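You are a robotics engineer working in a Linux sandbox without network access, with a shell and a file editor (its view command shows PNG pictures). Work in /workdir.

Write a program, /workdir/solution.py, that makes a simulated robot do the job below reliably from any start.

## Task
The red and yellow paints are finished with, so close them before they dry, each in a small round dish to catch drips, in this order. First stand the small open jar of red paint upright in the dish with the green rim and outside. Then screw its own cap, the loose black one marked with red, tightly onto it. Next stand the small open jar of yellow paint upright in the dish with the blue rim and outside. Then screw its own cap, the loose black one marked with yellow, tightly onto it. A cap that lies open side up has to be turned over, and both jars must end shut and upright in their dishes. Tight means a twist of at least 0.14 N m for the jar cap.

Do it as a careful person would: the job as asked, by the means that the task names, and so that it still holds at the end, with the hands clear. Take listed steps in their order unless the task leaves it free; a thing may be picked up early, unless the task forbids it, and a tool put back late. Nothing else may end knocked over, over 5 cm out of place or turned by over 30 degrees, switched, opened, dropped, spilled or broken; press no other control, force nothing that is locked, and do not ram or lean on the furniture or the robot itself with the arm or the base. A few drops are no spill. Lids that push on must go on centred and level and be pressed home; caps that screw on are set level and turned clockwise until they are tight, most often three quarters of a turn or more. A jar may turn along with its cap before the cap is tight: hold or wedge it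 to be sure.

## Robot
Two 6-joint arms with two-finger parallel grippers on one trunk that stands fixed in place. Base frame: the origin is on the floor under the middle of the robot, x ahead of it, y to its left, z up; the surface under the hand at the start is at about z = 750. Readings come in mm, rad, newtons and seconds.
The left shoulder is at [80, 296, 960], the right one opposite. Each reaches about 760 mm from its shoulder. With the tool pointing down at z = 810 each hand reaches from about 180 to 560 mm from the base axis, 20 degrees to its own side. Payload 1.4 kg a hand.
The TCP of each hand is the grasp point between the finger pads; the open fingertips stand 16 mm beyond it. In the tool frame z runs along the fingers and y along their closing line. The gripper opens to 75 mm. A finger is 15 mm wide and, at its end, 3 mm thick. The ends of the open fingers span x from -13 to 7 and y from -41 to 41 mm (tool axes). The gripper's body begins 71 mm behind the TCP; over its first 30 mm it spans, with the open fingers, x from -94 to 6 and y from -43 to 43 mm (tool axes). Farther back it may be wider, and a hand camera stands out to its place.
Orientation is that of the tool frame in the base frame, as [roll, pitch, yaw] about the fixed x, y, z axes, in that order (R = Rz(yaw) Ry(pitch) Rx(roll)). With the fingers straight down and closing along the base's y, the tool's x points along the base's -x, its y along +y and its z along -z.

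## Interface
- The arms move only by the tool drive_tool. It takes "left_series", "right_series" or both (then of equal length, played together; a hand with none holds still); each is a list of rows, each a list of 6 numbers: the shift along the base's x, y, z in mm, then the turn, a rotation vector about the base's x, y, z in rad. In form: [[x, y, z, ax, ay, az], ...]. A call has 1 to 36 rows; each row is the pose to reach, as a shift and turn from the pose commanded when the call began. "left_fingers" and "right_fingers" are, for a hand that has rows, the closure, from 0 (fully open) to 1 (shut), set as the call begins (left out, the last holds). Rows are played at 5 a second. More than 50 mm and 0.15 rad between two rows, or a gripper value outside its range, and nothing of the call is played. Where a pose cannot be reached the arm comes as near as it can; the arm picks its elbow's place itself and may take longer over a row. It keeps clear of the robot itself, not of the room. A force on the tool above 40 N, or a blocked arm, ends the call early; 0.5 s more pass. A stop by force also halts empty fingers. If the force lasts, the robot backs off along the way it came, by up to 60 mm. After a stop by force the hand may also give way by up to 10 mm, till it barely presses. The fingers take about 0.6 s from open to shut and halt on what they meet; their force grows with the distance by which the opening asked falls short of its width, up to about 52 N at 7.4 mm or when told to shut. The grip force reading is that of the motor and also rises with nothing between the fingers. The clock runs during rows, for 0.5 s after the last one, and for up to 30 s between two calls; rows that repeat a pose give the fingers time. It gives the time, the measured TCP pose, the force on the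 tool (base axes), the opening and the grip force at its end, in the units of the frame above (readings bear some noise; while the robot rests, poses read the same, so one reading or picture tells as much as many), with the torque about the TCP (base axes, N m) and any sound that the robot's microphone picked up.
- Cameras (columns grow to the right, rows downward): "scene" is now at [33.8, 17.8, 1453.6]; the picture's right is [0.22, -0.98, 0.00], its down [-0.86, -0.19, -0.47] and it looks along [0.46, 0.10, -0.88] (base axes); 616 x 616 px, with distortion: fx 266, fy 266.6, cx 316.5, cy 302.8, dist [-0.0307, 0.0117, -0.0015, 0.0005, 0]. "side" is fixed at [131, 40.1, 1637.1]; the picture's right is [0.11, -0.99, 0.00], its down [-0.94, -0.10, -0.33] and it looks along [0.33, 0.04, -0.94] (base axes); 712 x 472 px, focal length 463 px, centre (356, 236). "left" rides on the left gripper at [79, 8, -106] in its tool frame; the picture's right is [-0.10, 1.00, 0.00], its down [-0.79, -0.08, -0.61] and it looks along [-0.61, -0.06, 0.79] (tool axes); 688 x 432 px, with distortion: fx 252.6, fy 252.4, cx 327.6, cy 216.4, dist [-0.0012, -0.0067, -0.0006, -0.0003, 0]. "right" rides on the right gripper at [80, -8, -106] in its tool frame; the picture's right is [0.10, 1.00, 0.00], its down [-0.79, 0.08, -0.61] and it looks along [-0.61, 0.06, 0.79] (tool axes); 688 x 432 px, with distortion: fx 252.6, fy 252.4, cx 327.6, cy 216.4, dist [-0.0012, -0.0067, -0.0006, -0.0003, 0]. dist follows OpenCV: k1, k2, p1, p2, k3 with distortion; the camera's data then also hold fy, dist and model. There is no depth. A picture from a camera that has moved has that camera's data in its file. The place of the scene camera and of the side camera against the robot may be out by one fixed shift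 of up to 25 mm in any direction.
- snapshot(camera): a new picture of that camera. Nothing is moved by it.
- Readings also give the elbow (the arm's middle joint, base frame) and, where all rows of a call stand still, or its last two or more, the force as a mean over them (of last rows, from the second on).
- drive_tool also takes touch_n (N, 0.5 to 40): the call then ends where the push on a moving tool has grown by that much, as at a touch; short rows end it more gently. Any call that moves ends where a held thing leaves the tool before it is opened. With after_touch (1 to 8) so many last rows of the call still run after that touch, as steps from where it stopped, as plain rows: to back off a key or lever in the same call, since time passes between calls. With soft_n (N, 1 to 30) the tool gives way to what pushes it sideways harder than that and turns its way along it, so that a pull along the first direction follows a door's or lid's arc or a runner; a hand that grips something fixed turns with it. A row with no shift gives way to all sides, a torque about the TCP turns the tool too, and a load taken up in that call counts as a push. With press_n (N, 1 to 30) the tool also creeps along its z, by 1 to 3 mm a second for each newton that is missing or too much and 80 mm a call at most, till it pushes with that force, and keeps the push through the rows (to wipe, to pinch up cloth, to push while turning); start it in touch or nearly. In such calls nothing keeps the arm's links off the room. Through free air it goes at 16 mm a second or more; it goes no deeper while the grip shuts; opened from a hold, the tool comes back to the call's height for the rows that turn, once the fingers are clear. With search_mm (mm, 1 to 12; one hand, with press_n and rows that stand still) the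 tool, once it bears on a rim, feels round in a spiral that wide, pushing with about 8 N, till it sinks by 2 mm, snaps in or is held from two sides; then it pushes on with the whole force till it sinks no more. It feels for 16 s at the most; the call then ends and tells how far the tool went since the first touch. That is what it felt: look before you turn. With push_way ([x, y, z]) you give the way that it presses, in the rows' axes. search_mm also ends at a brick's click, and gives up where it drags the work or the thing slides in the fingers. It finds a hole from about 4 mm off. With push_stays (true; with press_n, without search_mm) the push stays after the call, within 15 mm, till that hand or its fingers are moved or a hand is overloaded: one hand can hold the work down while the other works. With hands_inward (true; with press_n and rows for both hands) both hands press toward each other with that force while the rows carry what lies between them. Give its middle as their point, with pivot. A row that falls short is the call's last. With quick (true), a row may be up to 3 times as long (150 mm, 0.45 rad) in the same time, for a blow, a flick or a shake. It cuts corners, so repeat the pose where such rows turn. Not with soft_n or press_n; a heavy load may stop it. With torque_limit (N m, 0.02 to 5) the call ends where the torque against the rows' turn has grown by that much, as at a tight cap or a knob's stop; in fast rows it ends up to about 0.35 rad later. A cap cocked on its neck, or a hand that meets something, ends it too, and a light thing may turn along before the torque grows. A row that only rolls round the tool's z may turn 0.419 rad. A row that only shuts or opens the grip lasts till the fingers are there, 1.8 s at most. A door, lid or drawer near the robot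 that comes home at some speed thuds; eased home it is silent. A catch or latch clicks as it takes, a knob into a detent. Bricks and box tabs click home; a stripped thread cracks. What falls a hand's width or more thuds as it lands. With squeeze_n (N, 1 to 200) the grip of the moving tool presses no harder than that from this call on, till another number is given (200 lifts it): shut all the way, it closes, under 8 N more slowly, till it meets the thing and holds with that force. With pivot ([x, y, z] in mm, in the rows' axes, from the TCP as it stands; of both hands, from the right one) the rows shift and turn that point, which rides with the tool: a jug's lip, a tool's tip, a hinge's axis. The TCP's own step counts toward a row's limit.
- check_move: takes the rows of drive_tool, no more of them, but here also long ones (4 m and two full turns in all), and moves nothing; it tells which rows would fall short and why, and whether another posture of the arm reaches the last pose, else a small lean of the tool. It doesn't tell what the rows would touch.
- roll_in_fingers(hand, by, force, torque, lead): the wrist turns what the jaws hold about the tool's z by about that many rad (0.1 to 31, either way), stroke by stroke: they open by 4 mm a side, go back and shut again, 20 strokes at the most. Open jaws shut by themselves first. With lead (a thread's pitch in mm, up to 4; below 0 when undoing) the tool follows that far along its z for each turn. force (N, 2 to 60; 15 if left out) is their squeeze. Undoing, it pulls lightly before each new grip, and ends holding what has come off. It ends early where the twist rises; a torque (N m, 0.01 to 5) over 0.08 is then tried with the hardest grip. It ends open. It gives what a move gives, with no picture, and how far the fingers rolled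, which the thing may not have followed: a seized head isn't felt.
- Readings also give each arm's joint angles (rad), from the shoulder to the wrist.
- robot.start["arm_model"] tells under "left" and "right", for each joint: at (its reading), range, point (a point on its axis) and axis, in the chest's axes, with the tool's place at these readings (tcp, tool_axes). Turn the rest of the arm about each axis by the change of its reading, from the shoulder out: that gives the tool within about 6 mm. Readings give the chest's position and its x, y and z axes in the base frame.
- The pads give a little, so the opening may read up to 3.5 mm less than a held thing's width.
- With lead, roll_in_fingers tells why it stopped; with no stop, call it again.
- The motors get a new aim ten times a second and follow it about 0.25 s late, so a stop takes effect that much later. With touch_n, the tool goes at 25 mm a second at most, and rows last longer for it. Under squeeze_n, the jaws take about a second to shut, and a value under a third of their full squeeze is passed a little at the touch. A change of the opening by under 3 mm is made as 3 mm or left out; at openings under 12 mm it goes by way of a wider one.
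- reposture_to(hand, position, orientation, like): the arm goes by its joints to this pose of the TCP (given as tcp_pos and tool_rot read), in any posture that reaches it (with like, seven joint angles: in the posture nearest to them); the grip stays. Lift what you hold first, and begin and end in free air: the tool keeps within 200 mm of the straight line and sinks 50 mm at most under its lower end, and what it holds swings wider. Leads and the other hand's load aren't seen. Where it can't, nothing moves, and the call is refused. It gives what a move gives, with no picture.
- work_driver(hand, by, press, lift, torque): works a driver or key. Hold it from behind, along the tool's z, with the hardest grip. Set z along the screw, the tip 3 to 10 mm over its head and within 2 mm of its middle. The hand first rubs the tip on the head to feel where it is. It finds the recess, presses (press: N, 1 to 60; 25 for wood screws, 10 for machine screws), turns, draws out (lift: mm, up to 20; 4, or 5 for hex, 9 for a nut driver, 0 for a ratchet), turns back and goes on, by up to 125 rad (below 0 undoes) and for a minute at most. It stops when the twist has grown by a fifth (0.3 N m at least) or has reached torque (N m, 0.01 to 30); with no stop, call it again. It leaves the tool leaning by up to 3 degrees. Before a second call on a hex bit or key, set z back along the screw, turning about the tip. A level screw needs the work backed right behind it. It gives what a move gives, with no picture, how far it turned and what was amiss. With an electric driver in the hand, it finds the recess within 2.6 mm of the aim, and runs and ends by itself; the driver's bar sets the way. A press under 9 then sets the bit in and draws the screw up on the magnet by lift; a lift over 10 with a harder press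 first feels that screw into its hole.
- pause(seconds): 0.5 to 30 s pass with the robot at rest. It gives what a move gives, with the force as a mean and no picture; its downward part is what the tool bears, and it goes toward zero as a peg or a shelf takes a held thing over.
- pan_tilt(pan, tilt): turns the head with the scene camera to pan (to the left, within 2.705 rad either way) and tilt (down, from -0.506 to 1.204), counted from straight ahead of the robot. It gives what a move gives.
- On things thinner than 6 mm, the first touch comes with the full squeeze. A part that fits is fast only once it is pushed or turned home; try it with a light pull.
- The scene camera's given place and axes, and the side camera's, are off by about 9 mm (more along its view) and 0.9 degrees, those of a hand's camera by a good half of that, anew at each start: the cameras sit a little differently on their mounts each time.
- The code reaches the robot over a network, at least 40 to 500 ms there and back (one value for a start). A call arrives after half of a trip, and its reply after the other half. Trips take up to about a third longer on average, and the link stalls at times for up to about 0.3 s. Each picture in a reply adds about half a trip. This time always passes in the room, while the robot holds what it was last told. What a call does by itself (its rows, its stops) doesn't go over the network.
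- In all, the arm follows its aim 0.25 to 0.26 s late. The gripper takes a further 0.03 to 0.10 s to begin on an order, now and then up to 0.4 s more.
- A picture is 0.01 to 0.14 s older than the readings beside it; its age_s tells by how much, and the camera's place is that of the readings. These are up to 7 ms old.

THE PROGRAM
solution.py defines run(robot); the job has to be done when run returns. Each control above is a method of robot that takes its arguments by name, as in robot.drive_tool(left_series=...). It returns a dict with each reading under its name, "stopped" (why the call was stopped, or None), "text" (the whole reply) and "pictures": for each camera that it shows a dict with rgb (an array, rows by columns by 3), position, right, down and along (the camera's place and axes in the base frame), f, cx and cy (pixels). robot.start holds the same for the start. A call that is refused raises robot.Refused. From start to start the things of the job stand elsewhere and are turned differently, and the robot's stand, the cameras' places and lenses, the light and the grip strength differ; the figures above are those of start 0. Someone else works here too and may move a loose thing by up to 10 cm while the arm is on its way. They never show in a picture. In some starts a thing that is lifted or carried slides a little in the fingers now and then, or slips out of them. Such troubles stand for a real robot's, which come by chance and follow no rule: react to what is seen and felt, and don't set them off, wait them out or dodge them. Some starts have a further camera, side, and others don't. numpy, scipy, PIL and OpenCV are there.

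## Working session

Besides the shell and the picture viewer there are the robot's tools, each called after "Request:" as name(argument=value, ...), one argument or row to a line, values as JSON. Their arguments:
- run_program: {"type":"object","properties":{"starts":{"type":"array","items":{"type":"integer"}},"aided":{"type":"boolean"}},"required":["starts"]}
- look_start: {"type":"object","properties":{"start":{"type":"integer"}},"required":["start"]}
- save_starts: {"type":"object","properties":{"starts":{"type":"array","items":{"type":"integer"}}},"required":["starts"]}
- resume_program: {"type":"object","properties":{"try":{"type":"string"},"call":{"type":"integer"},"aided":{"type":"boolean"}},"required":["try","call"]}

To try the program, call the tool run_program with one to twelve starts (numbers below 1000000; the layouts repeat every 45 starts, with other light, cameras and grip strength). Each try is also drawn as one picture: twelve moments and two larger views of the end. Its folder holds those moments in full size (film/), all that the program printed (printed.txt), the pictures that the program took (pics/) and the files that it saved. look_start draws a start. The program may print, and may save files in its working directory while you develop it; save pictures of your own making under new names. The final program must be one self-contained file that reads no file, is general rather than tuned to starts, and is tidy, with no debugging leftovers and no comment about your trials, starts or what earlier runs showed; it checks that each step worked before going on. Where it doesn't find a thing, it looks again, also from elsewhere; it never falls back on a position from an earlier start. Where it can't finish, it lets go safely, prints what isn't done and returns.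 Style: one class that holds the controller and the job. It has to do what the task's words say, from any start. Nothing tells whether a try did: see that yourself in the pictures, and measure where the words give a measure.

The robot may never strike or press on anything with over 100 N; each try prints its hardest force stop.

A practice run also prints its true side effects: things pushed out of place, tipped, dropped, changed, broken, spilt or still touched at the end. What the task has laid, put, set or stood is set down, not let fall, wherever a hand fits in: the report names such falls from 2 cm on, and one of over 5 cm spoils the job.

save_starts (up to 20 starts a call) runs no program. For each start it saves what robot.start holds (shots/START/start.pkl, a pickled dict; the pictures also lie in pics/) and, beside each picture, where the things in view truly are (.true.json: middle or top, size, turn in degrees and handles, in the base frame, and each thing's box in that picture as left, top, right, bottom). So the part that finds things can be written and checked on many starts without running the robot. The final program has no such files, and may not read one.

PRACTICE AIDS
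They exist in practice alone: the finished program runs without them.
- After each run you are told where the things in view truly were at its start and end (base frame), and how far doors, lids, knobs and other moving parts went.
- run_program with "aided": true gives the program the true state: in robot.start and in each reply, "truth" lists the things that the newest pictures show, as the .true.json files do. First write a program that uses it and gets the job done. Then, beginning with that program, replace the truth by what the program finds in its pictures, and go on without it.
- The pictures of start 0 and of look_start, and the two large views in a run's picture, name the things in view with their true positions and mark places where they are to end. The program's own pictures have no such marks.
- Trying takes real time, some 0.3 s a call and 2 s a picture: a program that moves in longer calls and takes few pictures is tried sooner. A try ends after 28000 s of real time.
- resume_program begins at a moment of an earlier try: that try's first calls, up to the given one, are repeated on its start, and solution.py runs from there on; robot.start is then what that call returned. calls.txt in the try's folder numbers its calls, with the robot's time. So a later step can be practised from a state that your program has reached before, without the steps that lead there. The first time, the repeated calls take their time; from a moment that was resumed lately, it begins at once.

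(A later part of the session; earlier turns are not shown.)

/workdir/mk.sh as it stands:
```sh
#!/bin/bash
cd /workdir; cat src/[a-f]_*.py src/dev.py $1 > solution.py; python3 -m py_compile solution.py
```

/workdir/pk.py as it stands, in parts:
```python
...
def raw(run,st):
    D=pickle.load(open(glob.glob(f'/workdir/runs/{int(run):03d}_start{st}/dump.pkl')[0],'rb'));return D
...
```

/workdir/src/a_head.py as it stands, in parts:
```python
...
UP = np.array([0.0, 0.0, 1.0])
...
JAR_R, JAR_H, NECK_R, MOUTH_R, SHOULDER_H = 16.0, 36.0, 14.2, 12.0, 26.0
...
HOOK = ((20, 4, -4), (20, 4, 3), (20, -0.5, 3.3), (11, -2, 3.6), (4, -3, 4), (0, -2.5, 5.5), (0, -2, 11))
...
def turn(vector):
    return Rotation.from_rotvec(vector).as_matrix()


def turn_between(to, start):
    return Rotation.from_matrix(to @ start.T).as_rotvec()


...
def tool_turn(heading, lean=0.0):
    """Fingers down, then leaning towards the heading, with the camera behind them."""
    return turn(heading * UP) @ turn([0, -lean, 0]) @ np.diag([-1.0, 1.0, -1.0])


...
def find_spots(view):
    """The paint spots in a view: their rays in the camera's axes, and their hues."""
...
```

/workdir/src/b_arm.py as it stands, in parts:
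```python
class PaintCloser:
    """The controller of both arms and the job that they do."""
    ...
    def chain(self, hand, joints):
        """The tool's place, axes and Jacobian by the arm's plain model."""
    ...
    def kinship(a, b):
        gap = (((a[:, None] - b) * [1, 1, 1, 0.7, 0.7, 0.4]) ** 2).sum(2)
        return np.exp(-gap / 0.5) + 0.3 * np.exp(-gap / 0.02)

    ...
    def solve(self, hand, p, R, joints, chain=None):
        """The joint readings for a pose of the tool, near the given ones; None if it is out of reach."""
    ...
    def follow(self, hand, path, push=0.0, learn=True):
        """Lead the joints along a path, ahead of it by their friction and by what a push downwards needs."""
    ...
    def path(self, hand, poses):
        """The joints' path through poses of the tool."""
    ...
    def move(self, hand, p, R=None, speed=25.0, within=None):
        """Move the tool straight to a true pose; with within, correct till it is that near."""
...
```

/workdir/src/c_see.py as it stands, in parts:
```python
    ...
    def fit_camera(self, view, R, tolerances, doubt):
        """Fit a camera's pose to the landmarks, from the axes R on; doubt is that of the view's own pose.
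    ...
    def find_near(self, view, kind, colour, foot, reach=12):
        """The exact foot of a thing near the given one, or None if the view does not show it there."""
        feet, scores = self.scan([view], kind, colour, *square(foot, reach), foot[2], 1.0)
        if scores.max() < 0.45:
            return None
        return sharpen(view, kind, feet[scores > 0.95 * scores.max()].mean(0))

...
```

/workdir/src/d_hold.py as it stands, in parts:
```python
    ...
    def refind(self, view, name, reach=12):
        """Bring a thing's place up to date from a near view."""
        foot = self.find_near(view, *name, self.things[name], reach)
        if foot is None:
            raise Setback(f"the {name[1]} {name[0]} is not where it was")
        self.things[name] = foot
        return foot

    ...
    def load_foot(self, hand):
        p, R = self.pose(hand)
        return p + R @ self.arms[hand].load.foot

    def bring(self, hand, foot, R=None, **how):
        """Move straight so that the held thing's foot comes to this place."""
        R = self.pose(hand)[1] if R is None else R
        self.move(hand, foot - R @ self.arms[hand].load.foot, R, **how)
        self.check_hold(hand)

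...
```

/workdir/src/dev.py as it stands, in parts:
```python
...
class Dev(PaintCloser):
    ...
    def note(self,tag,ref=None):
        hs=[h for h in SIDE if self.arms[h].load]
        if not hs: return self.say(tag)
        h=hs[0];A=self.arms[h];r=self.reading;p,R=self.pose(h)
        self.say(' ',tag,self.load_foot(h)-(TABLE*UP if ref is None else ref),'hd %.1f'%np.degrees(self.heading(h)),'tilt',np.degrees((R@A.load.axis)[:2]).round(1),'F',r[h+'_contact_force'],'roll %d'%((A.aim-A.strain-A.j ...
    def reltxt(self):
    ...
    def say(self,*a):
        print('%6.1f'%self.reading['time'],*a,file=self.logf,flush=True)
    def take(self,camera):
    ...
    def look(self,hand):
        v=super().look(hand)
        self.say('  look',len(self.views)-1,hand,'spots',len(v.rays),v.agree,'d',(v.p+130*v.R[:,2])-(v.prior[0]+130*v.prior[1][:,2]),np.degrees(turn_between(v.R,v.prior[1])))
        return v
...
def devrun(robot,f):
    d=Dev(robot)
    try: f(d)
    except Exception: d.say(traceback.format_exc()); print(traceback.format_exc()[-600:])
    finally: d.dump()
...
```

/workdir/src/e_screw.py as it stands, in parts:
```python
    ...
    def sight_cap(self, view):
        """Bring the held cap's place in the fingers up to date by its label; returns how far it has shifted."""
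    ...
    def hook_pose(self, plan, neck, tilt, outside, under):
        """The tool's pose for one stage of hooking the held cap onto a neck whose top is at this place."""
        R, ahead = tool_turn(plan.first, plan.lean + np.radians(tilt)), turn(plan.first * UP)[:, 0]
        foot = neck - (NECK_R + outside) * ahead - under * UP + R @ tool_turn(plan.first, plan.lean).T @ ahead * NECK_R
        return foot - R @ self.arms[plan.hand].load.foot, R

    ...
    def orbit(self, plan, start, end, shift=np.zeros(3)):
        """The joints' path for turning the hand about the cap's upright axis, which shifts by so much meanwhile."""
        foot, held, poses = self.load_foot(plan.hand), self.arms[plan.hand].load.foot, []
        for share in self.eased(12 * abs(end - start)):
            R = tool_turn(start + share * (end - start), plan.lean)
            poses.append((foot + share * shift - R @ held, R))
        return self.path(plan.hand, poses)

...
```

```bash
cd /workdir && cat > blob2.py <<'EOF'
# blob2.py RUN START VIEW : state of the controller at that view (by hand, for runs without checkpoints)
from pk import *
import base64,zlib
run,st,k=map(int,sys.argv[1:4]);D=raw(run,st);S=D['state'];v=D['views'][k];t=v['time']
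c=PaintCloser.__new__(PaintCloser);vars(c).update(S)
for h,A in c.arms.items():
    e=[x for x in D['trk'] if x['hand']==h and x['t']<=t][-1]
    A.aim=e['aim'];A.joints=e['q'];A.aim_pose=c.chain(h,A.aim)[:2];A.width=e['w'];A.strain=np.zeros(6);A.load=None
    later=sum(1 for w in D['views'][k+1:] if w['camera']==h and w.get('agree',0)>=3)
    F=A.fixes[:len(A.fixes)-later];A.fixes=F
    P,E=(np.array(x) for x in zip(*F));A.fix_weights=np.linalg.solve(c.kinship(P,P)+np.diag(np.r_[np.full(len(P)-1,0.2),0.02]),E)
c.arms[v['camera']].load=v['load']
open('/workdir/blob_.py','w').write('BLOB=%r\n'%base64.b64encode(zlib.compress(pickle.dumps(vars(c)))))
print(t,c.things,v['load'])
EOF
./py blob2.py 25 3 59
cat > t12.py <<'EOF'
def run(robot):
    def f(d):
        cap,jar,dish=('cap','yellow'),('jar','yellow'),('dish','blue');d.things[jar]=np.array([357.19,-42.17,758.]);d.things.pop(cap,None)
        plan=SimpleNamespace(hand='right',lean=0.0,first=2.1116);hand='right';A=d.arms[hand]
        for mode in (0,1,1):
            d.bring(hand,d.things[jar]+(JAR_H+55)*UP,tool_turn(plan.first,0),speed=18,within=1.5)
            v=d.look(hand);d.sight_cap(v);neck=d.refind(v,jar)+JAR_H*UP
            def tr(tag):
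                v=d.take(hand);v.rays,v.hues=find_spots(v);p,R,n=d.fit_camera(v,v.R,(0.035,0.02,0.01),(1.5,0.008))
                d.note(tag+' '+d.reltxt()+' cam n=%d d %s %s'%(n,(p+130*R[:,2])-(v.p+130*v.R[:,2]),np.degrees(turn_between(R,v.R))),neck)
            tr('high')
            if mode:
                d.move(hand,*d.hook_pose(plan,neck,20,4,-14),speed=12,within=1.5);v=d.look(hand);tr('tilted')
                d.say('jar seen',d.find_near(v,*jar,d.things[jar]))
            d.move(hand,*d.hook_pose(plan,neck,*HOOK[0]),speed=12,within=1.2);tr('above')
            for a,b in zip(HOOK,HOOK[1:]):
                d.follow(hand,d.path(hand,[d.hook_pose(plan,neck,*s) for s in np.linspace(a,b,5)[1:]]),learn=False);tr(str(b))
            if 3.5<neck[2]-d.load_foot(hand)[2]<9:
                d.say('ON');d.follow(hand,d.orbit(plan,plan.first,plan.first+0.5),push=3,learn=False)
            d.bring(hand,d.load_foot(hand)+18*UP,speed=5);tr('off')
    devrun(robot,f)
EOF
./mk.sh "blob_.py t12.py"
```

```text
585.8 {('dish', 'green'): array([400.6,  86.8, 750. ]), ('jar', 'red'): array([403.,  86., 758.]), ('cap', 'red'): array([403.,  86., 786.]), ('dish', 'blue'): array([352.  , -48.29, 750.  ]), ('jar', 'yellow'): array([347.51, -44.71, 758.  ]), ('cap', 'yellow'): array([346.99, -44.13, 785.  ])} namespace(name=('cap', 'yellow'), foot=array([-0.08,  0.58, 18.73]), axis=array([-0., -0., -1.]), lean=np.float64(0.0), width=31.3)
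```

Request:
resume_program(
  try="025_start3",
  call=288,
  aided=true,
)

```text
start 3: the program ran to its end; ended at 664 s after 73 calls; force stops 0; side effects: jar yellow/cap is still touched; picture: runs/026_start3/film.png
truly, at the start (base frame, mm): 
truly, at the end (base frame, mm): paint jar middle [397.0, 91.0, 776.0], turned 69.0 degrees; mixing dish middle [395.0, 91.0, 765.0], turned -129.0 degrees; paint jar middle [356.0, -35.0, 776.0], turned -58.0 degrees; mixing dish middle [348.0, -44.0, 765.0], turned -83.0 degrees; jar cap middle [358.0, -36.0, 816.0], turned 59.0 degrees; jar cap middle [397.0, 91.0, 791.0], turned 90.0 degrees; jar cap middle [519.0, -76.0, 783.0], turned -55.0 degrees; paint jar middle [519.0, -76.0, 768.0], turned -55.0 degrees; paint jar middle [570.0, -15.0, 768.0], turned -90.0 degrees; jar cap middle [572.0, -94.0, 783.0], turned 148.0 degrees; letter worksheet middle [587.0, -91.0, 750.0], its own corners [[482.0, 57.0, 750.0], [482.0, -240.0, 750.0], [692.0, -240.0, 750.0], [692.0, 57.0, 750.0]], 100% lying open; jar cap middle [563.0, 94.0, 756.0], turned 30.0 degrees; paint jar middle [639.0, -14.0, 768.0], turned -90.0 degrees; crayon middle [536.0, 183.0, 754.0], turned -2.0 degrees; crayon middle [530.0, 207.0, 754.0], turned 2.0 degrees; crayon middle [536.0, 231.0, 754.0], turned -4.0 degrees
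```

```bash
cd /workdir && cut -c1-290 runs/026_start3/dev.txt | sed -E 's/ i 3[0-9,-]+ y-?[0-9]+ t[0-9]//; s/v[0-9]+ REL -?[0-9]+ //; s/roll.*//'
```

```text
 588.3   look 0 right spots 10 10 d [ 0.3  -0.5   0.54] [-0.04 -0.17 -0.15]
 588.3 sight_cap [] -> 0.18633899812498236 cpu 0.0
 588.3 refind [('jar', 'yellow')] -> [356.95 -42.   758.  ] cpu 0.0
 588.3   high c 357,-39,857 y59 t0 j 354,-38,776 y-57 t0 cam n=11 d [ 0.03 -0.05  0.05] [ 0.   -0.01 -0.02] [ 2.61 -0.17 56.84] hd 121.0 tilt [-0.4 -0.2] F [-2.1, -2.8, -0.1] 
 598.9   above c 360,-45,808 y58 t20 j 354,-38,776 y-57 t0 cam n=13 d [ 1.07 -0.86  0.74] [ 0.06  0.01 -0.1 ] [ 3.36 -4.32  8.33] hd 120.9 tilt [ 10.3 -16.5] F [-3.1, -2.4, 0.5] 
 600.8   (20, 4, 3) c 360,-45,801 y58 t20 j 354,-38,776 y-57 t0 cam n=11 d [ 1.35 -0.72  0.9 ] [ 0.1   0.03 -0.21] [ 3.96 -4.04  0.63] hd 121.0 tilt [ 10.1 -16.6] F [-2.4, -1.8, 1.1] 
 602.8   (20, -0.5, 3.3) c 358,-43,800 y58 t20 j 354,-38,776 y-57 t0 cam n=11 d [ 1.44 -1.23  0.07] [ 0.02  0.08 -0.23] [ 1.64 -2.01  0.57] hd 121.0 tilt [ 10.1 -16.6] F [1.1, 1.6, -1.5] 
 604.8   (11, -2, 3.6) c 357,-40,799 y59 t11 j 355,-37,776 y-57 t0 cam n=7 d [ 1.43 -1.04  0.62] [ 0.04  0.06 -0.2 ] [ 0.43  0.9  -0.88] hd 120.9 tilt [ 5.7 -9.4] F [-2.9, -3.5, 0.2] 
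 606.8   (4, -3, 4) c 356,-39,800 y59 t4 j 355,-37,776 y-57 t0 cam n=5 d [ 1.21 -0.86  0.39] [ 0.03  0.02 -0.28] [ 0.56  0.77 -0.6 ] hd 120.8 tilt [ 2. -3.] F [-3.6, -3.5, 2.0] 
 608.8   (0, -2.5, 5.5) c 357,-38,800 y59 t0 j 355,-36,776 y-57 t0 cam n=6 d [ 1.   -0.7   0.58] [-0.01 -0.05 -0.14] [ 1.46  1.71 -0.49] hd 120.8 tilt [-0.2  0.3] F [-2.9, -2.5, 2.9] 
 610.8   (0, -2, 11) c 357,-38,800 y59 t0 j 355,-36,776 y-57 t0 cam n=6 d [ 0.95 -0.68  0.99] [-0.02 -0.04 -0.1 ] [ 1.78  1.58 -0.94] hd 120.8 tilt [-0.3  0.3] F [-0.2, 0.7, 6.9] 
 613.4   off c 357,-37,815 y59 t0 j 355,-36,776 y-57 t0 cam n=6 d [ 1.27 -0.89 -0.44] [-0.1  -0.02 -0.12] [ 1.19  2.85 15.65] hd 120.8 tilt [0.  0.2] F [0.2, 0.5, -1.5] 
 616.8   look 10 right spots 11 10 d [-0.06  0.76 -0.36] [-0.04  0.13  0.13]
 616.8 sight_cap [] -> 0.058925565098878925 cpu 0.0
 616.8 refind [('jar', 'yellow')] -> [358.5  -39.94 758.  ] cpu 0.0
 616.8   high c 356,-39,854 y59 t0 j 355,-36,776 y-57 t0 cam n=9 d [-0.01  0.06 -0.13] [0.02 0.05 0.02] [ 0.09 -2.31 54.76] hd 121.2 tilt [0.1 0.2] F [-0.3, 0.7, -1.5] 
 622.0   look 12 right spots 14 13 d [ 0.35 -0.26  0.33] [-0.03 -0.02 -0.07]
 622.0   tilted c 361,-43,817 y58 t20 j 355,-36,776 y-57 t0 cam n=13 d [-0.06 -0.05 -0.11] [-0.02 -0.04 -0.01] [ 3.92 -5.12 18.15] hd 121.0 tilt [ 10.2 -16.6] F [1.3, 0.6, -1.0] 
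 622.0 jar seen None
 624.2   above c 361,-43,808 y58 t20 j 355,-36,776 y-57 t0 cam n=13 d [ 0.53 -0.42  0.48] [ 0.09 -0.   -0.08] [ 3.48 -4.49  8.57] hd 121.3 tilt [ 10.3 -16.6] F [-0.6, 0.2, 1.6] 
 626.3   (20, 4, 3) c 361,-43,802 y58 t20 j 355,-36,776 y-57 t0 cam n=12 d [0.54 0.02 0.68] [ 0.09 -0.04 -0.03] [ 3.79 -4.51  1.56] hd 120.7 tilt [ 10.1 -16.8] F [-2.7, -2.0, 1.3] 
 628.3   (20, -0.5, 3.3) c 360,-42,802 y58 t20 j 355,-36,776 y-57 t0 cam n=11 d [ 1.35 -1.5  -0.06] [ 0.05  0.03 -0.21] [ 2.45 -2.02  2.2 ] hd 121.0 tilt [ 10.  -16.7] F [1.9, 1.1, -1.3] 
 630.3   (11, -2, 3.6) c 358,-39,800 y58 t11 j 355,-36,776 y-57 t0 cam n=5 d [ 1.04 -1.12  0.31] [ 0.01 -0.1  -0.25] [ 0.67  0.07 -0.03] hd 120.7 tilt [ 5.8 -9. ] F [-4.6, -4.7, 1.2] 
 632.4   (4, -3, 4) c 358,-37,800 y59 t4 j 355,-36,776 y-57 t0 cam n=6 d [ 1.51 -1.22  0.41] [ 0.06  0.07 -0.18] [ 0.32  0.87 -0.11] hd 120.7 tilt [ 2.1 -3.2] F [-3.3, -3.5, 2.8] 
 634.4   (0, -2.5, 5.5) c 358,-36,800 y59 t0 j 355,-35,776 y-57 t0 cam n=6 d [ 1.18 -1.03  0.73] [ 0.04  0.06 -0.18] [ 0.99  1.1  -0.55] hd 120.8 tilt [-0.   0.3] F [-2.4, -2.9, 3.1] 
 636.4   (0, -2, 11) c 358,-36,800 y59 t0 j 356,-35,776 y-57 t0 cam n=5 d [ 0.59 -0.75  0.59] [ 0.05 -0.08 -0.22] [ 1.62  1.07 -0.92] hd 120.8 tilt [-0.3  0.4] F [2.4, 0.9, 7.4] 
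 639.0   off c 359,-35,816 y59 t0 j 356,-35,776 y-57 t0 cam n=5 d [ 0.87 -0.78 -0.54] [-0.03 -0.02 -0.21] [ 2.46  2.06 16.58] hd 120.8 tilt [-0.2  0.5] F [1.0, -0.6, -2.3] 
 641.4   look 22 right spots 9 9 d [ 0.42 -0.58 -0.59] [-0.09  0.16  0.01]
 641.4 sight_cap [] -> 0.0 cpu 0.0
 641.4 refind [('jar', 'yellow')] -> [359.04 -39.04 758.  ] cpu 0.0
 641.4   high c 358,-37,855 y59 t0 j 356,-35,776 y-57 t0 cam n=9 d [-0.08  0.29  0.3 ] [ 0.05 -0.04  0.08] [ 1.61 -1.89 55.68] hd 120.5 tilt [-0.2  0.4] F [-0.2, -0.1, -1.6] 
 645.5   look 24 right spots 15 14 d [-0.19  0.36  0.66] [ 0.04 -0.03  0.03]
 645.5   tilted c 361,-40,818 y58 t20 j 356,-35,776 y-57 t0 cam n=14 d [0.06 0.02 0.06] [0.   0.03 0.03] [ 3.32 -3.31 18.7 ] hd 121.0 tilt [ 10.1 -16.6] F [-0.2, 0.6, 2.0] 
 645.5 jar seen [367.1  -48.63 758.  ]
 648.7   above c 362,-41,808 y58 t20 j 356,-35,776 y-57 t0 cam n=12 d [-0.11 -0.21 -0.4 ] [-0.    0.05 -0.01] [ 4.29 -3.37  8.84] hd 120.9 tilt [ 10. -17.] F [2.6, 3.2, -0.4] 
 650.7   (20, 4, 3) c 362,-41,802 y58 t20 j 356,-35,776 y-57 t0 cam n=9 d [ 0.7  -0.46  0.48] [ 0.04 -0.02  0.01] [ 4.11 -3.76  2.3 ] hd 121.4 tilt [ 10.  -16.7] F [-1.5, -0.9, 1.2] 
 652.7   (20, -0.5, 3.3) c 360,-40,802 y58 t20 j 356,-35,776 y-57 t0 cam n=11 d [ 1.38 -1.41 -0.44] [-0.    0.03 -0.27] [ 1.85 -1.21  2.97] hd 120.9 tilt [  9.9 -16.7] F [3.2, 0.7, -0.5] 
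 654.8   (11, -2, 3.6) c 358,-38,799 y59 t11 j 356,-35,776 y-58 t0 cam n=6 d [ 1.29 -1.02  0.02] [ 0.1   0.14 -0.23] [-0.1  -0.15 -0.28] hd 120.9 tilt [ 5.9 -9.3] F [-3.9, -3.8, 0.4] 
 656.8   (4, -3, 4) c 358,-37,800 y59 t4 j 356,-35,776 y-58 t0 cam n=6 d [ 1.31 -1.37  0.4 ] [-0.    0.04 -0.2 ] [-0.09  0.52 -0.4 ] hd 120.9 tilt [ 2.2 -3.2] F [-2.5, -4.4, 1.1] 
 658.8   (0, -2.5, 5.5) c 358,-36,800 y59 t0 j 356,-35,776 y-58 t0 cam n=6 d [ 0.99 -1.13  0.51] [ 0.02 -0.02 -0.21] [ 0.36  0.52 -0.43] hd 121.0 tilt [-0.1  0. ] F [-3.1, -4.7, 2.3] 
 660.8   (0, -2, 11) c 358,-36,800 y59 t0 j 356,-35,776 y-58 t0 cam n=6 d [ 0.82 -0.98  0.95] [ 0.03 -0.01 -0.15] [ 0.68  0.44 -0.99] hd 121.0 tilt [-0.1  0. ] F [-0.1, -0.7, 7.0] 
 663.5   off c 358,-36,816 y59 t0 j 356,-35,776 y-58 t0 cam n=6 d [ 0.8  -0.75 -0.45] [-0.01 -0.02 -0.16] [ 0.71  0.46 16.5 ] hd 120.9 tilt [-0.2  0. ] F [-0.4, 0.7, -2.6] 
```

```bash
cd /workdir && cat > t12.py <<'EOF'
def run(robot):
    def f(d):
        cap,jar,dish=('cap','yellow'),('jar','yellow'),('dish','blue');d.things[jar]=np.array([357.19,-42.17,758.]);d.things.pop(cap,None)
        plan=SimpleNamespace(hand='right',lean=0.0,first=2.1116);hand='right';A=d.arms[hand]
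        H=((20,4,-4),(20,4,3),(20,-5,3.3),(11,-7,3.6),(4,-8,4),(0,-8,5.5),(0,-7,11))
        ahead=turn(plan.first*UP)[:,0]
        for off in ((0,0,0),(3,0,0),(5,0,0),(0,3,0),(0,-2,0),(0,5,0),(-1.5,0,0),(0,0,1.5),(3,1,-2)):
            d.bring(hand,d.things[jar]+(JAR_H+55)*UP,tool_turn(plan.first,0),speed=18,within=1.5)
            v=d.look(hand);d.sight_cap(v);neck=d.refind(v,jar)+JAR_H*UP+turn(plan.first*UP)@off
            def tr(tag):
                v=d.take(hand);d.note(tag+' '+d.reltxt(),neck)
            d.say('OFF',off)
            d.move(hand,*d.hook_pose(plan,neck,*H[0]),speed=12,within=1.2)
            for k,l in ((0,1),(1,2),(2,3),(3,6)):
                d.follow(hand,d.path(hand,[d.hook_pose(plan,neck,*s) for a,b in zip(H[k:l],H[k+1:]) for s in np.linspace(a,b,5)[1:]]),learn=False);tr(str(H[l]))
            if 3.5<neck[2]-off[2]-d.load_foot(hand)[2]<9:
                mid=(np.array([351,-47,0])-3*ahead-d.load_foot(hand))*[1,1,0]
                d.say('ON');d.follow(hand,d.orbit(plan,plan.first,plan.first+0.35,mid),push=3,learn=False)
            d.things[jar]=np.r_[d.load_foot(hand)[:2],758]
            d.bring(hand,d.load_foot(hand)+18*UP,speed=5);tr('off')
    devrun(robot,f)
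EOF
./mk.sh "blob_.py t12.py"
```

```text
(no output)
```

Request:
resume_program(
  try="025_start3",
  call=288,
  aided=true,
)

```text
start 3: the program ran to its end; ended at 611 s after 19 calls; force stops 0; side effects: jar yellow/cap is still touched; picture: runs/027_start3/film.png
truly, at the start (base frame, mm): 
truly, at the end (base frame, mm): paint jar middle [397.0, 91.0, 776.0], turned 69.0 degrees; mixing dish middle [395.0, 91.0, 765.0], turned -129.0 degrees; paint jar middle [352.0, -40.0, 836.0], turned -55.0 degrees; mixing dish middle [348.0, -44.0, 765.0], turned -83.0 degrees; jar cap middle [352.0, -40.0, 854.0], turned 59.0 degrees; jar cap middle [397.0, 91.0, 791.0], turned 90.0 degrees; jar cap middle [519.0, -76.0, 783.0], turned -55.0 degrees; paint jar middle [519.0, -76.0, 768.0], turned -55.0 degrees; jar cap middle [572.0, -94.0, 783.0], turned 148.0 degrees; paint jar middle [570.0, -15.0, 768.0], turned -90.0 degrees; paint jar middle [572.0, -94.0, 768.0], turned 148.0 degrees; letter worksheet middle [587.0, -91.0, 750.0], its own corners [[482.0, 57.0, 750.0], [482.0, -240.0, 750.0], [692.0, -240.0, 750.0], [692.0, 57.0, 750.0]], 100% lying open; jar cap middle [563.0, 94.0, 756.0], turned 30.0 degrees; paint jar middle [639.0, -14.0, 768.0], turned -90.0 degrees; crayon middle [536.0, 183.0, 754.0], turned -2.0 degrees; crayon middle [530.0, 207.0, 754.0], turned 2.0 degrees
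Traceback (most recent call last):
  File "solution.py", line 1363, in devrun
    try: f(d)
         ~^^^
  File "solution.py", line 1385, in f
    v=d.look(hand);d.sight_cap(v);neck=d.refind(v,jar)+JAR_H*UP+turn(plan.first*UP)@off
                                       ~~~~~~~~^^^^^^^
  File "solution.py", line 1370, in g
    r=getattr(PaintCloser,n)(self,*a,**k)
  File "solution.py", line 953, in refind
    raise Setback(f"the {name[1]} {name[0]} is not where it was")
<run_path>.Setback: the yellow jar is not where it was
```

```bash
cd /workdir && grep -v "look\|sight\|refind" runs/027_start3/dev.txt | cut -c1-290 | sed -E 's/ i 3[0-9,-]+ y-?[0-9]+ t[0-9]//; s/v[0-9]+ REL -?[0-9]+ //; s/roll.*//; s/hd.*F/F/'
```

```text
 588.2 OFF (0, 0, 0)
 596.0   (20, 4, 3) c 359,-45,801 y57 t20 j 354,-38,776 y-57 t0 [ 2.72 -3.78  0.96] F [-0.4, -0.1, 1.8] 
 597.8   (20, -5, 3.3) c 355,-40,800 y58 t20 j 354,-38,776 y-57 t0 [-1.4   1.25  0.91] F [2.1, 0.0, -0.7] 
 599.6   (11, -7, 3.6) c 355,-36,801 y59 t11 j 353,-34,776 y-55 t0 [-1.04  5.15  0.33] F [-1.8, -2.7, 1.1] 
 603.0   (0, -7, 11) c 352,-33,794 y59 t0 j 352,-33,776 y-55 t0 [-1.39  4.81 -6.43] F [0.7, 2.2, 5.1] 
 603.0 ON
 607.8   off c 354,-42,810 y79 t0 j 354,-42,792 y-35 t0 [ 0.25 -3.7  11.03] F [0.5, 0.4, -2.7] 
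 610.6 Traceback (most recent call last):
  File "solution.py", line 1363, in devrun
    try: f(d)
         ~^^^
  File "solution.py", line 1385, in f
                                       ~~~~~~~~^^^^^^^
  File "solution.py", line 1370, in g
    r=getattr(PaintCloser,n)(self,*a,**k)
    raise Setback(f"the {name[1]} {name[0]} is not where it was")
<run_path>.Setback: the yellow jar is not where it was
```

```bash
cd /workdir && sed -i 's/first=2.1116/first=1.85/; s/plan.first+0.35,mid),push=3/plan.first+0.5,mid),push=14/' t12.py && ./mk.sh "blob_.py t12.py"
```

```text
(no output)
```

Request:
resume_program(
  try="025_start3",
  call=288,
  aided=true,
)

```text
start 3: the program ran to its end; ended at 629 s after 31 calls; force stops 0; side effects: jar yellow/cap is still touched; picture: runs/028_start3/film.png
truly, at the start (base frame, mm): 
truly, at the end (base frame, mm): paint jar middle [397.0, 91.0, 776.0], turned 69.0 degrees; mixing dish middle [395.0, 91.0, 765.0], turned -129.0 degrees; paint jar middle [347.0, -36.0, 836.0], turned -70.0 degrees; mixing dish middle [348.0, -42.0, 765.0], turned -82.0 degrees; jar cap middle [347.0, -36.0, 854.0], turned 44.0 degrees; jar cap middle [397.0, 91.0, 791.0], turned 90.0 degrees; jar cap middle [519.0, -76.0, 783.0], turned -55.0 degrees; paint jar middle [519.0, -76.0, 768.0], turned -55.0 degrees; jar cap middle [572.0, -94.0, 783.0], turned 148.0 degrees; paint jar middle [570.0, -15.0, 768.0], turned -90.0 degrees; paint jar middle [572.0, -94.0, 768.0], turned 148.0 degrees; letter worksheet middle [587.0, -91.0, 750.0], its own corners [[482.0, 57.0, 750.0], [482.0, -240.0, 750.0], [692.0, -240.0, 750.0], [692.0, 57.0, 750.0]], 100% lying open; jar cap middle [563.0, 94.0, 756.0],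 turned 30.0 degrees; crayon middle [536.0, 183.0, 754.0], turned -2.0 degrees; paint jar middle [639.0, -14.0, 768.0], turned -90.0 degrees; crayon middle [530.0, 207.0, 754.0], turned 2.0 degrees
Traceback (most recent call last):
  File "solution.py", line 1363, in devrun
    try: f(d)
         ~^^^
  File "solution.py", line 1385, in f
    v=d.look(hand);d.sight_cap(v);neck=d.refind(v,jar)+JAR_H*UP+turn(plan.first*UP)@off
                                       ~~~~~~~~^^^^^^^
  File "solution.py", line 1370, in g
    r=getattr(PaintCloser,n)(self,*a,**k)
  File "solution.py", line 953, in refind
    raise Setback(f"the {name[1]} {name[0]} is not where it was")
<run_path>.Setback: the yellow jar is not where it was
```

```bash
cd /workdir && grep -v "look\|sight\|refind" runs/028_start3/dev.txt | cut -c1-290 | sed -E 's/ i 3[0-9,-]+ y-?[0-9]+ t[0-9]//; s/v[0-9]+ REL -?[0-9]+ //; s/roll.*//; s/hd.*F/F/'
```

```text
 588.4 OFF (0, 0, 0)
 594.7   (20, 4, 3) c 358,-46,801 y43 t20 j 354,-38,776 y-57 t0 [ 1.78 -4.96  1.08] F [-0.1, -0.2, 1.6] 
 596.5   (20, -5, 3.3) c 357,-38,802 y43 t20 j 355,-35,776 y-58 t0 [0.73 3.61 1.74] F [-2.9, -3.7, 0.6] 
 598.3   (11, -7, 3.6) c 356,-36,801 y44 t11 j 355,-35,776 y-58 t0 [-0.07  4.64  0.58] F [-2.7, -3.2, 1.3] 
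 601.8   (0, -7, 11) c 356,-35,800 y44 t0 j 355,-34,776 y-58 t0 [ 1.07  4.74 -0.82] F [1.3, 2.0, 6.1] 
 604.2   off c 356,-34,814 y44 t0 j 355,-35,776 y-58 t0 [ 1.02  5.55 14.77] F [1.2, 0.9, -2.6] 
 606.4 OFF (3, 0, 0)
 611.6   (20, 4, 3) c 358,-39,801 y43 t20 j 355,-35,776 y-58 t0 [ 2.26 -5.86  0.62] F [-0.6, -0.3, 1.6] 
 613.5   (20, -5, 3.3) c 356,-34,802 y42 t20 j 355,-32,776 y-61 t2 [-0.49  1.47  1.75] F [-3.6, -3.7, 0.8] 
 615.3   (11, -7, 3.6) c 354,-30,801 y44 t11 j 354,-30,777 y-64 t5 [-2.08  4.08  0.26] F [-3.2, -3.3, 1.5] 
 618.7   (0, -7, 11) c 353,-29,794 y44 t1 j 353,-29,776 y-67 t1 [-2.44  3.3  -6.69] F [-0.1, -1.0, 4.7] 
 618.7 ON
 624.1   off c 352,-41,808 y73 t1 j 352,-40,790 y-40 t1 [-2.19 -9.21  9.29] F [-1.2, 0.5, -2.5] 
 628.8 Traceback (most recent call last):
  File "solution.py", line 1363, in devrun
    try: f(d)
         ~^^^
  File "solution.py", line 1385, in f
                                       ~~~~~~~~^^^^^^^
  File "solution.py", line 1370, in g
    r=getattr(PaintCloser,n)(self,*a,**k)
    raise Setback(f"the {name[1]} {name[0]} is not where it was")
<run_path>.Setback: the yellow jar is not where it was
```

```bash
cd /workdir && grep -c search_mm t*.py | tr '\n' ' '; cat > t12.py <<'EOF'
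def run(robot):
    def f(d):
        cap,jar,dish=('cap','yellow'),('jar','yellow'),('dish','blue');d.things[jar]=np.array([357.19,-42.17,758.]);d.things.pop(cap,None)
        hand='right';A=d.arms[hand]
        H=((20,4,-4),(20,4,3),(20,-2,3),(14,-5,3),(4,-10,3),(0,-11,3.2))
        for i,off in enumerate(((0,0,0),(0,0,0),(0,2,0),(0,2,0),(0,-2,0),(0,-2,0),(3,0,0),(3,0,0),(-1.5,0,0),(-1.5,0,0),(0,0,1),(0,0,1),(0,0,-1.5),(0,0,-1.5))):
            plan=SimpleNamespace(hand='right',lean=0.0,first=(-0.85,2.15)[i%2])
            d.bring(hand,d.things[jar]+(JAR_H+55)*UP,tool_turn(plan.first,0),speed=25,within=1.5)
            v=d.look(hand);d.sight_cap(v);neck=d.refind(v,jar)+JAR_H*UP+turn(plan.first*UP)@off
            def tr(tag):
                v=d.take(hand);d.note(tag+' '+d.reltxt(),neck)
            d.say('OFF',off,'jar',d.things[jar])
            d.move(hand,*d.hook_pose(plan,neck,*H[0]),speed=12,within=1.2)
            for k,l in ((0,5),):
                d.follow(hand,d.path(hand,[d.hook_pose(plan,neck,*s) for a,b in zip(H[k:l],H[k+1:]) for s in np.linspace(a,b,5)[1:]]),learn=False);tr(str(H[l]))
            d.things[jar]=np.r_[d.load_foot(hand)[:2],758]
            d.bring(hand,d.load_foot(hand)+12*UP,speed=5)
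    devrun(robot,f)
EOF
./mk.sh "blob_.py t12.py"
```

```text
t1.py:0 t10.py:0 t11.py:0 t12.py:0 t2.py:0 t3.py:0 t4.py:0 t5.py:0 t6.py:0 t7.py:0 t8.py:0 t9.py:0 tips.py:0 
```

Request:
resume_program(
  try="025_start3",
  call=288,
  aided=true,
)

```text
start 3: the program ran to its end; ended at 890 s after 120 calls; force stops 0; side effects: jar yellow/cap is still touched; picture: runs/029_start3/film.png
truly, at the start (base frame, mm): 
truly, at the end (base frame, mm): paint jar middle [397.0, 91.0, 776.0], turned 69.0 degrees; mixing dish middle [395.0, 91.0, 765.0], turned -129.0 degrees; paint jar middle [358.0, -37.0, 786.0], turned -58.0 degrees; mixing dish middle [348.0, -44.0, 765.0], turned -83.0 degrees; jar cap middle [358.0, -37.0, 804.0], turned 62.0 degrees; jar cap middle [397.0, 91.0, 791.0], turned 90.0 degrees; jar cap middle [519.0, -76.0, 783.0], turned -55.0 degrees; paint jar middle [519.0, -76.0, 768.0], turned -55.0 degrees; paint jar middle [570.0, -15.0, 768.0], turned -90.0 degrees; jar cap middle [572.0, -94.0, 783.0], turned 148.0 degrees; paint jar middle [572.0, -94.0, 768.0], turned 148.0 degrees; letter worksheet middle [587.0, -91.0, 750.0], its own corners [[482.0, 57.0, 750.0], [482.0, -240.0, 750.0], [692.0, -240.0, 750.0], [692.0, 57.0, 750.0]], 100% lying open; jar cap middle [563.0, 94.0, 756.0], turned 30.0 degrees; paint jar middle [639.0, -14.0, 768.0], turned -90.0 degrees; crayon middle [536.0, 183.0, 754.0], turned -2.0 degrees; crayon middle [530.0, 207.0, 754.0], turned 2.0 degrees
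```

```bash
cd /workdir && grep -v "look\|sight\|refind" runs/029_start3/dev.txt | cut -c1-290 | sed -E 's/ i 3[0-9,-]+ y-?[0-9]+ t[0-9]//; s/v[0-9]+ REL -?[0-9]+ //; s/roll.*//; s/hd.*F/F/'
```

```text
 595.2 OFF (0, 0, 0) jar [357.26 -42.26 758.  ]
 603.7   (0, -11, 3.2) c 362,-47,797 y-111 t0 j 361,-47,776 y-59 t1 [ 7.35 -8.39 -3.33] F [-2.8, -1.2, 0.8] 
 615.4 OFF (0, 0, 0) jar [364.02 -50.99 758.  ]
 623.9   (0, -11, 3.2) c 357,-41,796 y61 t0 j 357,-41,776 y-61 t0 [-5.48  7.38 -4.04] F [-0.8, -3.4, 0.3] 
 636.4 OFF (0, 2, 0) jar [359.83 -43.76 758.  ]
 648.2   (0, -11, 3.2) c 365,-46,797 y-110 t0 j 363,-45,777 y-59 t5 [ 6.3  -6.89 -2.78] F [-3.2, -0.8, 1.3] 
 661.7 OFF (0, 2, 0) jar [363.91 -47.99 758.  ]
 671.4   (0, -11, 3.2) c 357,-37,796 y61 t0 j 357,-37,776 y-61 t0 [-3.21  9.28 -3.56] F [0.4, -0.4, 0.6] 
 682.9 OFF (0, -2, 0) jar [360.08 -40.52 758.  ]
 693.8   (0, -11, 3.2) c 364,-44,797 y-110 t0 j 363,-43,777 y-58 t4 [ 8.27 -5.15 -2.95] F [-2.0, 0.4, 0.3] 
 706.3 OFF (0, -2, 0) jar [363.72 -46.3  758.  ]
 714.8   (0, -11, 3.2) c 360,-36,800 y61 t1 j 359,-37,776 y-63 t0 [-2.87  6.57  0.11] F [-2.9, -5.0, 1.1] 
 726.3 OFF (3, 0, 0) jar [362.29 -40.43 758.  ]
 735.8   (0, -11, 3.2) c 371,-43,800 y-110 t1 j 361,-39,776 y-63 t0 [ 9.79 -4.16 -0.31] F [-4.6, -1.4, 1.9] 
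 747.5 OFF (3, 0, 0) jar [368.44 -46.18 758.  ]
 756.0   (0, -11, 3.2) c 360,-35,800 y61 t1 j 359,-36,776 y-68 t1 [-4.91  5.8  -0.11] F [-2.5, -4.2, 1.9] 
 767.5 OFF (-1.5, 0, 0) jar [362.16 -39.8  758.  ]
 776.0   (0, -11, 3.2) c 365,-42,798 y-110 t0 j 363,-42,777 y-63 t6 [ 6.42 -7.1  -2.27] F [-2.3, -0.8, 1.0] 
 787.4 OFF (-1.5, 0, 0) jar [364.95 -45.23 758.  ]
 797.2   (0, -11, 3.2) c 358,-36,796 y62 t0 j 358,-36,776 y-67 t0 [-6.05  7.86 -3.62] F [-2.2, -3.7, 0.4] 
 810.9 OFF (0, 0, 1) jar [361.45 -39.17 758.  ]
 821.6   (0, -11, 3.2) c 365,-44,799 y-110 t0 j 363,-43,778 y-58 t7 [ 6.6  -8.53 -2.48] F [-4.0, -1.5, 1.0] 
 835.3 OFF (0, 0, 1) jar [364.16 -46.86 758.  ]
 843.8   (0, -11, 3.2) c 357,-36,798 y61 t0 j 357,-36,776 y-57 t0 [-5.15  7.97 -3.  ] F [-2.4, -2.2, 1.7] 
 857.5 OFF (0, 0, -1.5) jar [359.83 -40.04 758.  ]
 867.0   (0, -11, 3.2) c 363,-44,796 y-110 t0 j 362,-44,776 y-58 t2 [ 6.34 -8.06 -2.86] F [-3.5, -0.6, 1.7] 
 879.7 OFF (0, 0, -1.5) jar [364.95 -49.14 758.  ]
 888.2   (0, -11, 3.2) c 358,-37,795 y62 t0 j 358,-37,777 y-58 t0 [-4.9   8.67 -3.79] F [-2.1, -2.8, 0.5] 
```

```bash
cd /workdir && grep -n "TEXT\|SETBACK" runs/025_start[012]/dev.txt | cut -c1-260 | head -30; grep -v "look\|find_within\|sight" runs/025_start1/dev.txt | tail -32 | cut -c1-220; ./py - <<'EOF'
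from pk import *
D=raw(25,1)
for e in D['trk']:
    if 425<e['t']<480: print('%.1f'%e['t'],e['hand'],e['tag'],e['q'],(e['aim']-e['q'])*1000,e['pose'][0],e['F'])
print(D['state']['arms']['right'].limits,D['state']['arms']['right'].points)
EOF
```

```text
runs/025_start0/dev.txt:91: 424.2   SETBACK the blue dish is not where it was [338.27 -56.53  69.56] hd 41.6 tilt [-0.2 -0. ] F [3.2, 3.5, -3.1] roll -4 30.4 
runs/025_start1/dev.txt:93: 454.4   TEXT ['heard: thud']
runs/025_start1/dev.txt:104: 487.6   SETBACK the left arm cannot reach along its way [660.1   26.76   0.  ] hd -19.3 tilt [0. 0.] F [7.8, -3.1, -0.2] roll 1 30.8 
runs/025_start1/dev.txt:105: 489.9   SETBACK the right arm cannot reach along its way [660.1   26.76   0.  ] hd -19.3 tilt [0. 0.] F [7.0, -2.2, 0.6] roll 1 30.8 
runs/025_start1/dev.txt:106: 492.2   SETBACK the right arm cannot reach along its way [660.1   26.76   0.  ] hd -19.3 tilt [0. 0.] F [6.5, -2.4, -0.4] roll 1 30.8 
runs/025_start2/dev.txt:93: 523.9   TEXT ['heard: thud']
runs/025_start2/dev.txt:95: 526.9 SETBACK the yellow jar is not where it was
runs/025_start2/dev.txt:96: 530.9 SETBACK the right arm cannot reach along its way
runs/025_start2/dev.txt:97: 533.8 SETBACK the right arm cannot reach along its way
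 341.5   before [408.15  97.65  36.03] hd 50.1 tilt [ 0.  -0.2] F [4.3, -2.7, -0.5] roll 2 31.4 v35 REL 73 c 404,115,791 y-35 t0 i 406,112,765 y50 t0 j 404,115,776 y-108 t0
 350.8   turned [409.01  94.54  35.07] hd -110.1 tilt [-0.1  0.4] F [1.6, -0.4, 4.4] roll -7 31.4 
 352.1   after [406.87  94.94  36.  ] hd -110.2 tilt [ 0.1 -0. ] F [-3.4, 3.4, 0.0] roll -9 31.4 v36 REL 69 c 404,112,792 y165 t0 i 406,112,765 y50 t0 j 404,112,776 y96 t0
 366.1   before [408.97  97.25  35.44] hd -7.3 tilt [-0.1 -0. ] F [-2.4, 0.1, 0.4] roll -1 31.4 v38 REL 69 c 404,113,792 y165 t0 i 406,112,765 y50 t0 j 404,113,777 y96 t0
 367.8   press [408.55  98.36  31.9 ] hd -7.4 tilt [-0.4 -0.3] F [-0.1, -0.8, 26.2] roll 0 31.4 
 369.1   press 29.3 [406.07  99.82  27.73] hd -7.4 tilt [ 0.5 -0.5] F [-1.1, 0.4, 29.0] roll 0 31.4 
 372.6   turned [402.49  98.54  27.2 ] hd -51.3 tilt [1.2 0.1] F [0.3, 0.5, 30.1] roll -26 31.4 
 374.3   after [405.61  97.82  35.1 ] hd -52.7 tilt [ 0.4 -0. ] F [-1.1, 0.4, -3.7] roll -6 31.4 v39 REL 44 c 402,116,792 y120 t1 i 406,112,765 y50 t0 j 401,116,777 y76 t1
 386.2   before [405.29 100.12  36.09] hd -8.2 tilt [-0.   0.1] F [-2.6, 0.8, 0.8] roll 1 30.8 v41 REL 44 c 402,116,791 y120 t0 i 406,112,765 y50 t0 j 402,116,776 y76 t0
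 388.0   press [403.67 101.7   32.39] hd -8.1 tilt [ 0.4 -0.4] F [-2.4, 0.5, 28.9] roll 0 30.8 
 389.2   press 28.8 [401.86 103.07  30.08] hd -8.2 tilt [ 0.9 -0.5] F [-0.8, 0.1, 30.2] roll 2 30.8 
 392.8   turned [399.17 104.39  30.13] hd -51.4 tilt [ 1.5 -0.5] F [2.8, -1.2, 29.8] roll -17 30.8 
 394.4   after [408.13  98.86  38.03] hd -52.5 tilt [-0.4  0.1] F [0.9, 0.4, -1.5] roll -5 30.8 v42 REL 44 c 405,116,793 y76 t1 i 406,112,765 y49 t0 j 405,116,778 y32 t1
 399.7 refind [('cap', 'red')] -> [409.07 100.2  785.  ] cpu 0.1
 399.7 screw [('cap', 'red'), ('jar', 'red'), ('dish', 'green')] -> None cpu 1.4
 399.7 plan_grip [('jar', 'yellow'), (0, 15, 25, 35, 40, 45, 50), ('dish', 'blue')] -> ['right', np.float64(-0.09635086459420517), np.float64(0.7853981633974483)] cpu 4.0
 415.8 refind [('jar', 'yellow')] -> [648.21 -93.98 750.  ] cpu 0.0
 418.4 refind [('jar', 'yellow')] -> [647.76 -94.04 750.  ] cpu 0.0
 425.2 pick [('jar', 'yellow'), 'right', np.float64(-0.09635086459420517), np.float64(0.7853981633974483)] -> None cpu 0.4
 433.3 refind [('dish', 'blue')] -> [ 322.01 -153.76  750.  ] cpu 0.1
 451.6 lower ['right', array([ 322.01, -153.76,  758.  ])] -> 809.1699194195816 cpu 0.1
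 454.4   TEXT ['heard: thud']
 457.0 refind [('jar', 'yellow')] -> [ 312.73 -153.37  758.  ] cpu 0.1
 457.0 stand_in_dish [('jar', 'yellow'), ('dish', 'blue')] -> None cpu 6.0
 457.0 plan_screwing [('jar', 'yellow'), ('dish', 'blue')] -> namespace(hand='right', lean=np.float64(0.0), first=np.float64(1.92180349620417), last=np.float64(-0.8707233069867573)) cpu 0.5
 457.0 plan_grip [('cap', 'yellow'), (30, 35, 40, 45)] -> ['left', np.float64(-0.3405784022486104), np.float64(0.7853981633974483)] cpu 3.3
 473.4 refind [('cap', 'yellow')] -> [659.68  26.58 750.  ] cpu 0.0
 476.5 refind [('cap', 'yellow')] -> [660.27  27.24 750.  ] cpu 0.1
 487.6 pick [('cap', 'yellow'), 'left', np.float64(-0.3405784022486104), np.float64(0.7853981633974483)] -> None cpu 0.4
 487.6   SETBACK the left arm cannot reach along its way [660.1   26.76   0.  ] hd -19.3 tilt [0. 0.] F [7.8, -3.1, -0.2] roll 1 30.8 
 489.9   SETBACK the right arm cannot reach along its way [660.1   26.76   0.  ] hd -19.3 tilt [0. 0.] F [7.0, -2.2, 0.6] roll 1 30.8 
 492.2   SETBACK the right arm cannot reach along its way [660.1   26.76   0.  ] hd -19.3 tilt [0. 0.] F [6.5, -2.4, -0.4] roll 1 30.8 
425.2 right pick [0.47 1.1  1.09 0.14 1.92 0.39] [  2.39 -14.05   2.25   0.42  -0.85   1.37] [641.81 -93.12 777.13] [0.1, -0.2, -0.1]
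427.9 right stand_in_dish [0.47 1.   1.01 0.33 1.91 0.39] [  3.12 -24.03  -9.04  -1.67   1.68   0.71] [639.18 -94.43 839.86] [0.2, -0.4, -3.0]
433.3 right stand_in_dish [ 0.77 -0.12  2.65 -0.11  2.05  0.57] [  1.52 -17.96   5.71  -2.29   3.54  -1.79] [ 315.13 -153.89  846.56] [2.5, 2.0, -0.4]
434.8 right lower [ 0.77 -0.12  2.66 -0.12  2.05  0.57] [  10.15  171.14   61.15 -227.96   11.99   10.29] [ 314.74 -157.18  839.3 ] [0.5, 0.6, 1.8]
437.0 right lower [ 0.77 -0.12  2.65 -0.09  2.05  0.58] [  11.69  184.3    76.03 -263.08   15.84   10.9 ] [ 312.11 -158.99  838.79] [-1.0, -1.4, 2.0]
439.4 right lower [ 0.77 -0.13  2.65 -0.08  2.06  0.58] [  11.62  194.49   73.72 -269.8    13.08   10.66] [ 310.05 -161.24  837.6 ] [-0.3, 0.2, 0.6]
441.6 right lower [ 0.77 -0.13  2.66 -0.08  2.05  0.57] [  17.21  207.41   68.89 -272.77   18.07   14.92] [ 308.86 -163.43  837.45] [0.1, 0.7, 1.5]
443.9 right lower [ 0.77 -0.14  2.66 -0.07  2.06  0.58] [  13.27  210.64   70.87 -281.06   13.75   13.53] [ 307.66 -163.73  837.3 ] [-0.1, 0.1, 1.2]
446.2 right lower [ 0.77 -0.13  2.66 -0.07  2.06  0.57] [  16.27  209.21   75.86 -287.24   13.99   16.46] [ 308.05 -164.55  837.18] [-0.2, 0.0, 1.8]
448.5 right lower [ 0.77 -0.14  2.66 -0.06  2.06  0.57] [  17.76  213.69   75.08 -289.75   14.57   21.2 ] [ 307.8  -165.31  837.51] [0.0, 1.5, 1.5]
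451.6 right lower [ 0.77 -0.14  2.66 -0.06  2.06  0.57] [  18.58  234.21   79.68 -320.26   15.32   19.31] [ 306.78 -166.29  836.53] [0.0, 0.0, 1.9]
452.9 right stand_in_dish [ 0.76 -0.29  2.55  0.21  2.05  0.56] [  13.31  151.18  107.24 -271.22    9.66   13.88] [ 303.35 -171.36  882.64] [-1.1, 0.6, -2.9]
454.4 right stand_in_dish [ 0.75 -0.29  2.55  0.21  2.05  0.56] [  14.63  151.01  108.29 -272.37    9.24   13.28] [ 303.62 -171.66  882.85] [-0.9, 1.6, -2.8]
457.0 right stand_in_dish [ 0.91 -0.51  2.26  0.8   2.13  0.71] [  22.23   12.24  172.5  -189.48   17.51   26.2 ] [ 258.38 -170.12  986.26] [0.7, -1.0, -1.6]
465.3 right  [-0.4  -0.1   1.75  1.43  1.57 -0.46] [   8.72  -15.92  202.5  -185.15  -11.64   13.71] [ 231.56 -405.94 1020.78] [-2.3, 1.9, -2.1]
466.1 right  [-0.4  -0.08  1.63  1.51  1.57 -0.46] [  22.18  -83.65  343.33 -274.64  -14.94   30.75] [ 236.58 -408.49 1044.48] [-1.4, 1.0, -3.1]
472.1 left  [0.38 1.16 0.75 0.51 1.62 0.1 ] [  2.8   22.55 -12.26  -3.47   4.01   1.26] [652.19  28.71 844.57] [-5.3, 2.5, 0.9]
473.4 left  [0.38 1.16 0.75 0.51 1.62 0.1 ] [  2.8   22.55 -12.26  -3.47   4.01   1.26] [652.19  28.71 844.57] [-5.2, 2.3, 1.1]
476.5 left pick [0.38 1.23 0.8  0.38 1.62 0.09] [  3.13  24.14 -11.38   5.2    7.38   2.57] [653.22  29.71 792.63] [1.0, -0.5, 2.0]
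478.9 left pick [0.38 1.28 0.81 0.33 1.62 0.1 ] [  2.05  20.67 -12.68   9.66   5.13   1.33] [652.44  29.52 764.92] [-12.3, 4.8, 3.1]
[[-2.58  3.02]
 [-1.54  2.06]
 [ 0.68  3.05]
 [-1.54  1.54]
 [ 0.03  3.11]
 [-2.06  2.06]] [[  59.9 -300.   919.1]
 [  75.1 -287.   960. ]
 [ 108.4 -258.4 1220.3]
 [ 298.8  -95.3 1247.6]
 [ 329.6  -68.8 1174.2]
 [ 299.9  -94.  1138.3]]
```

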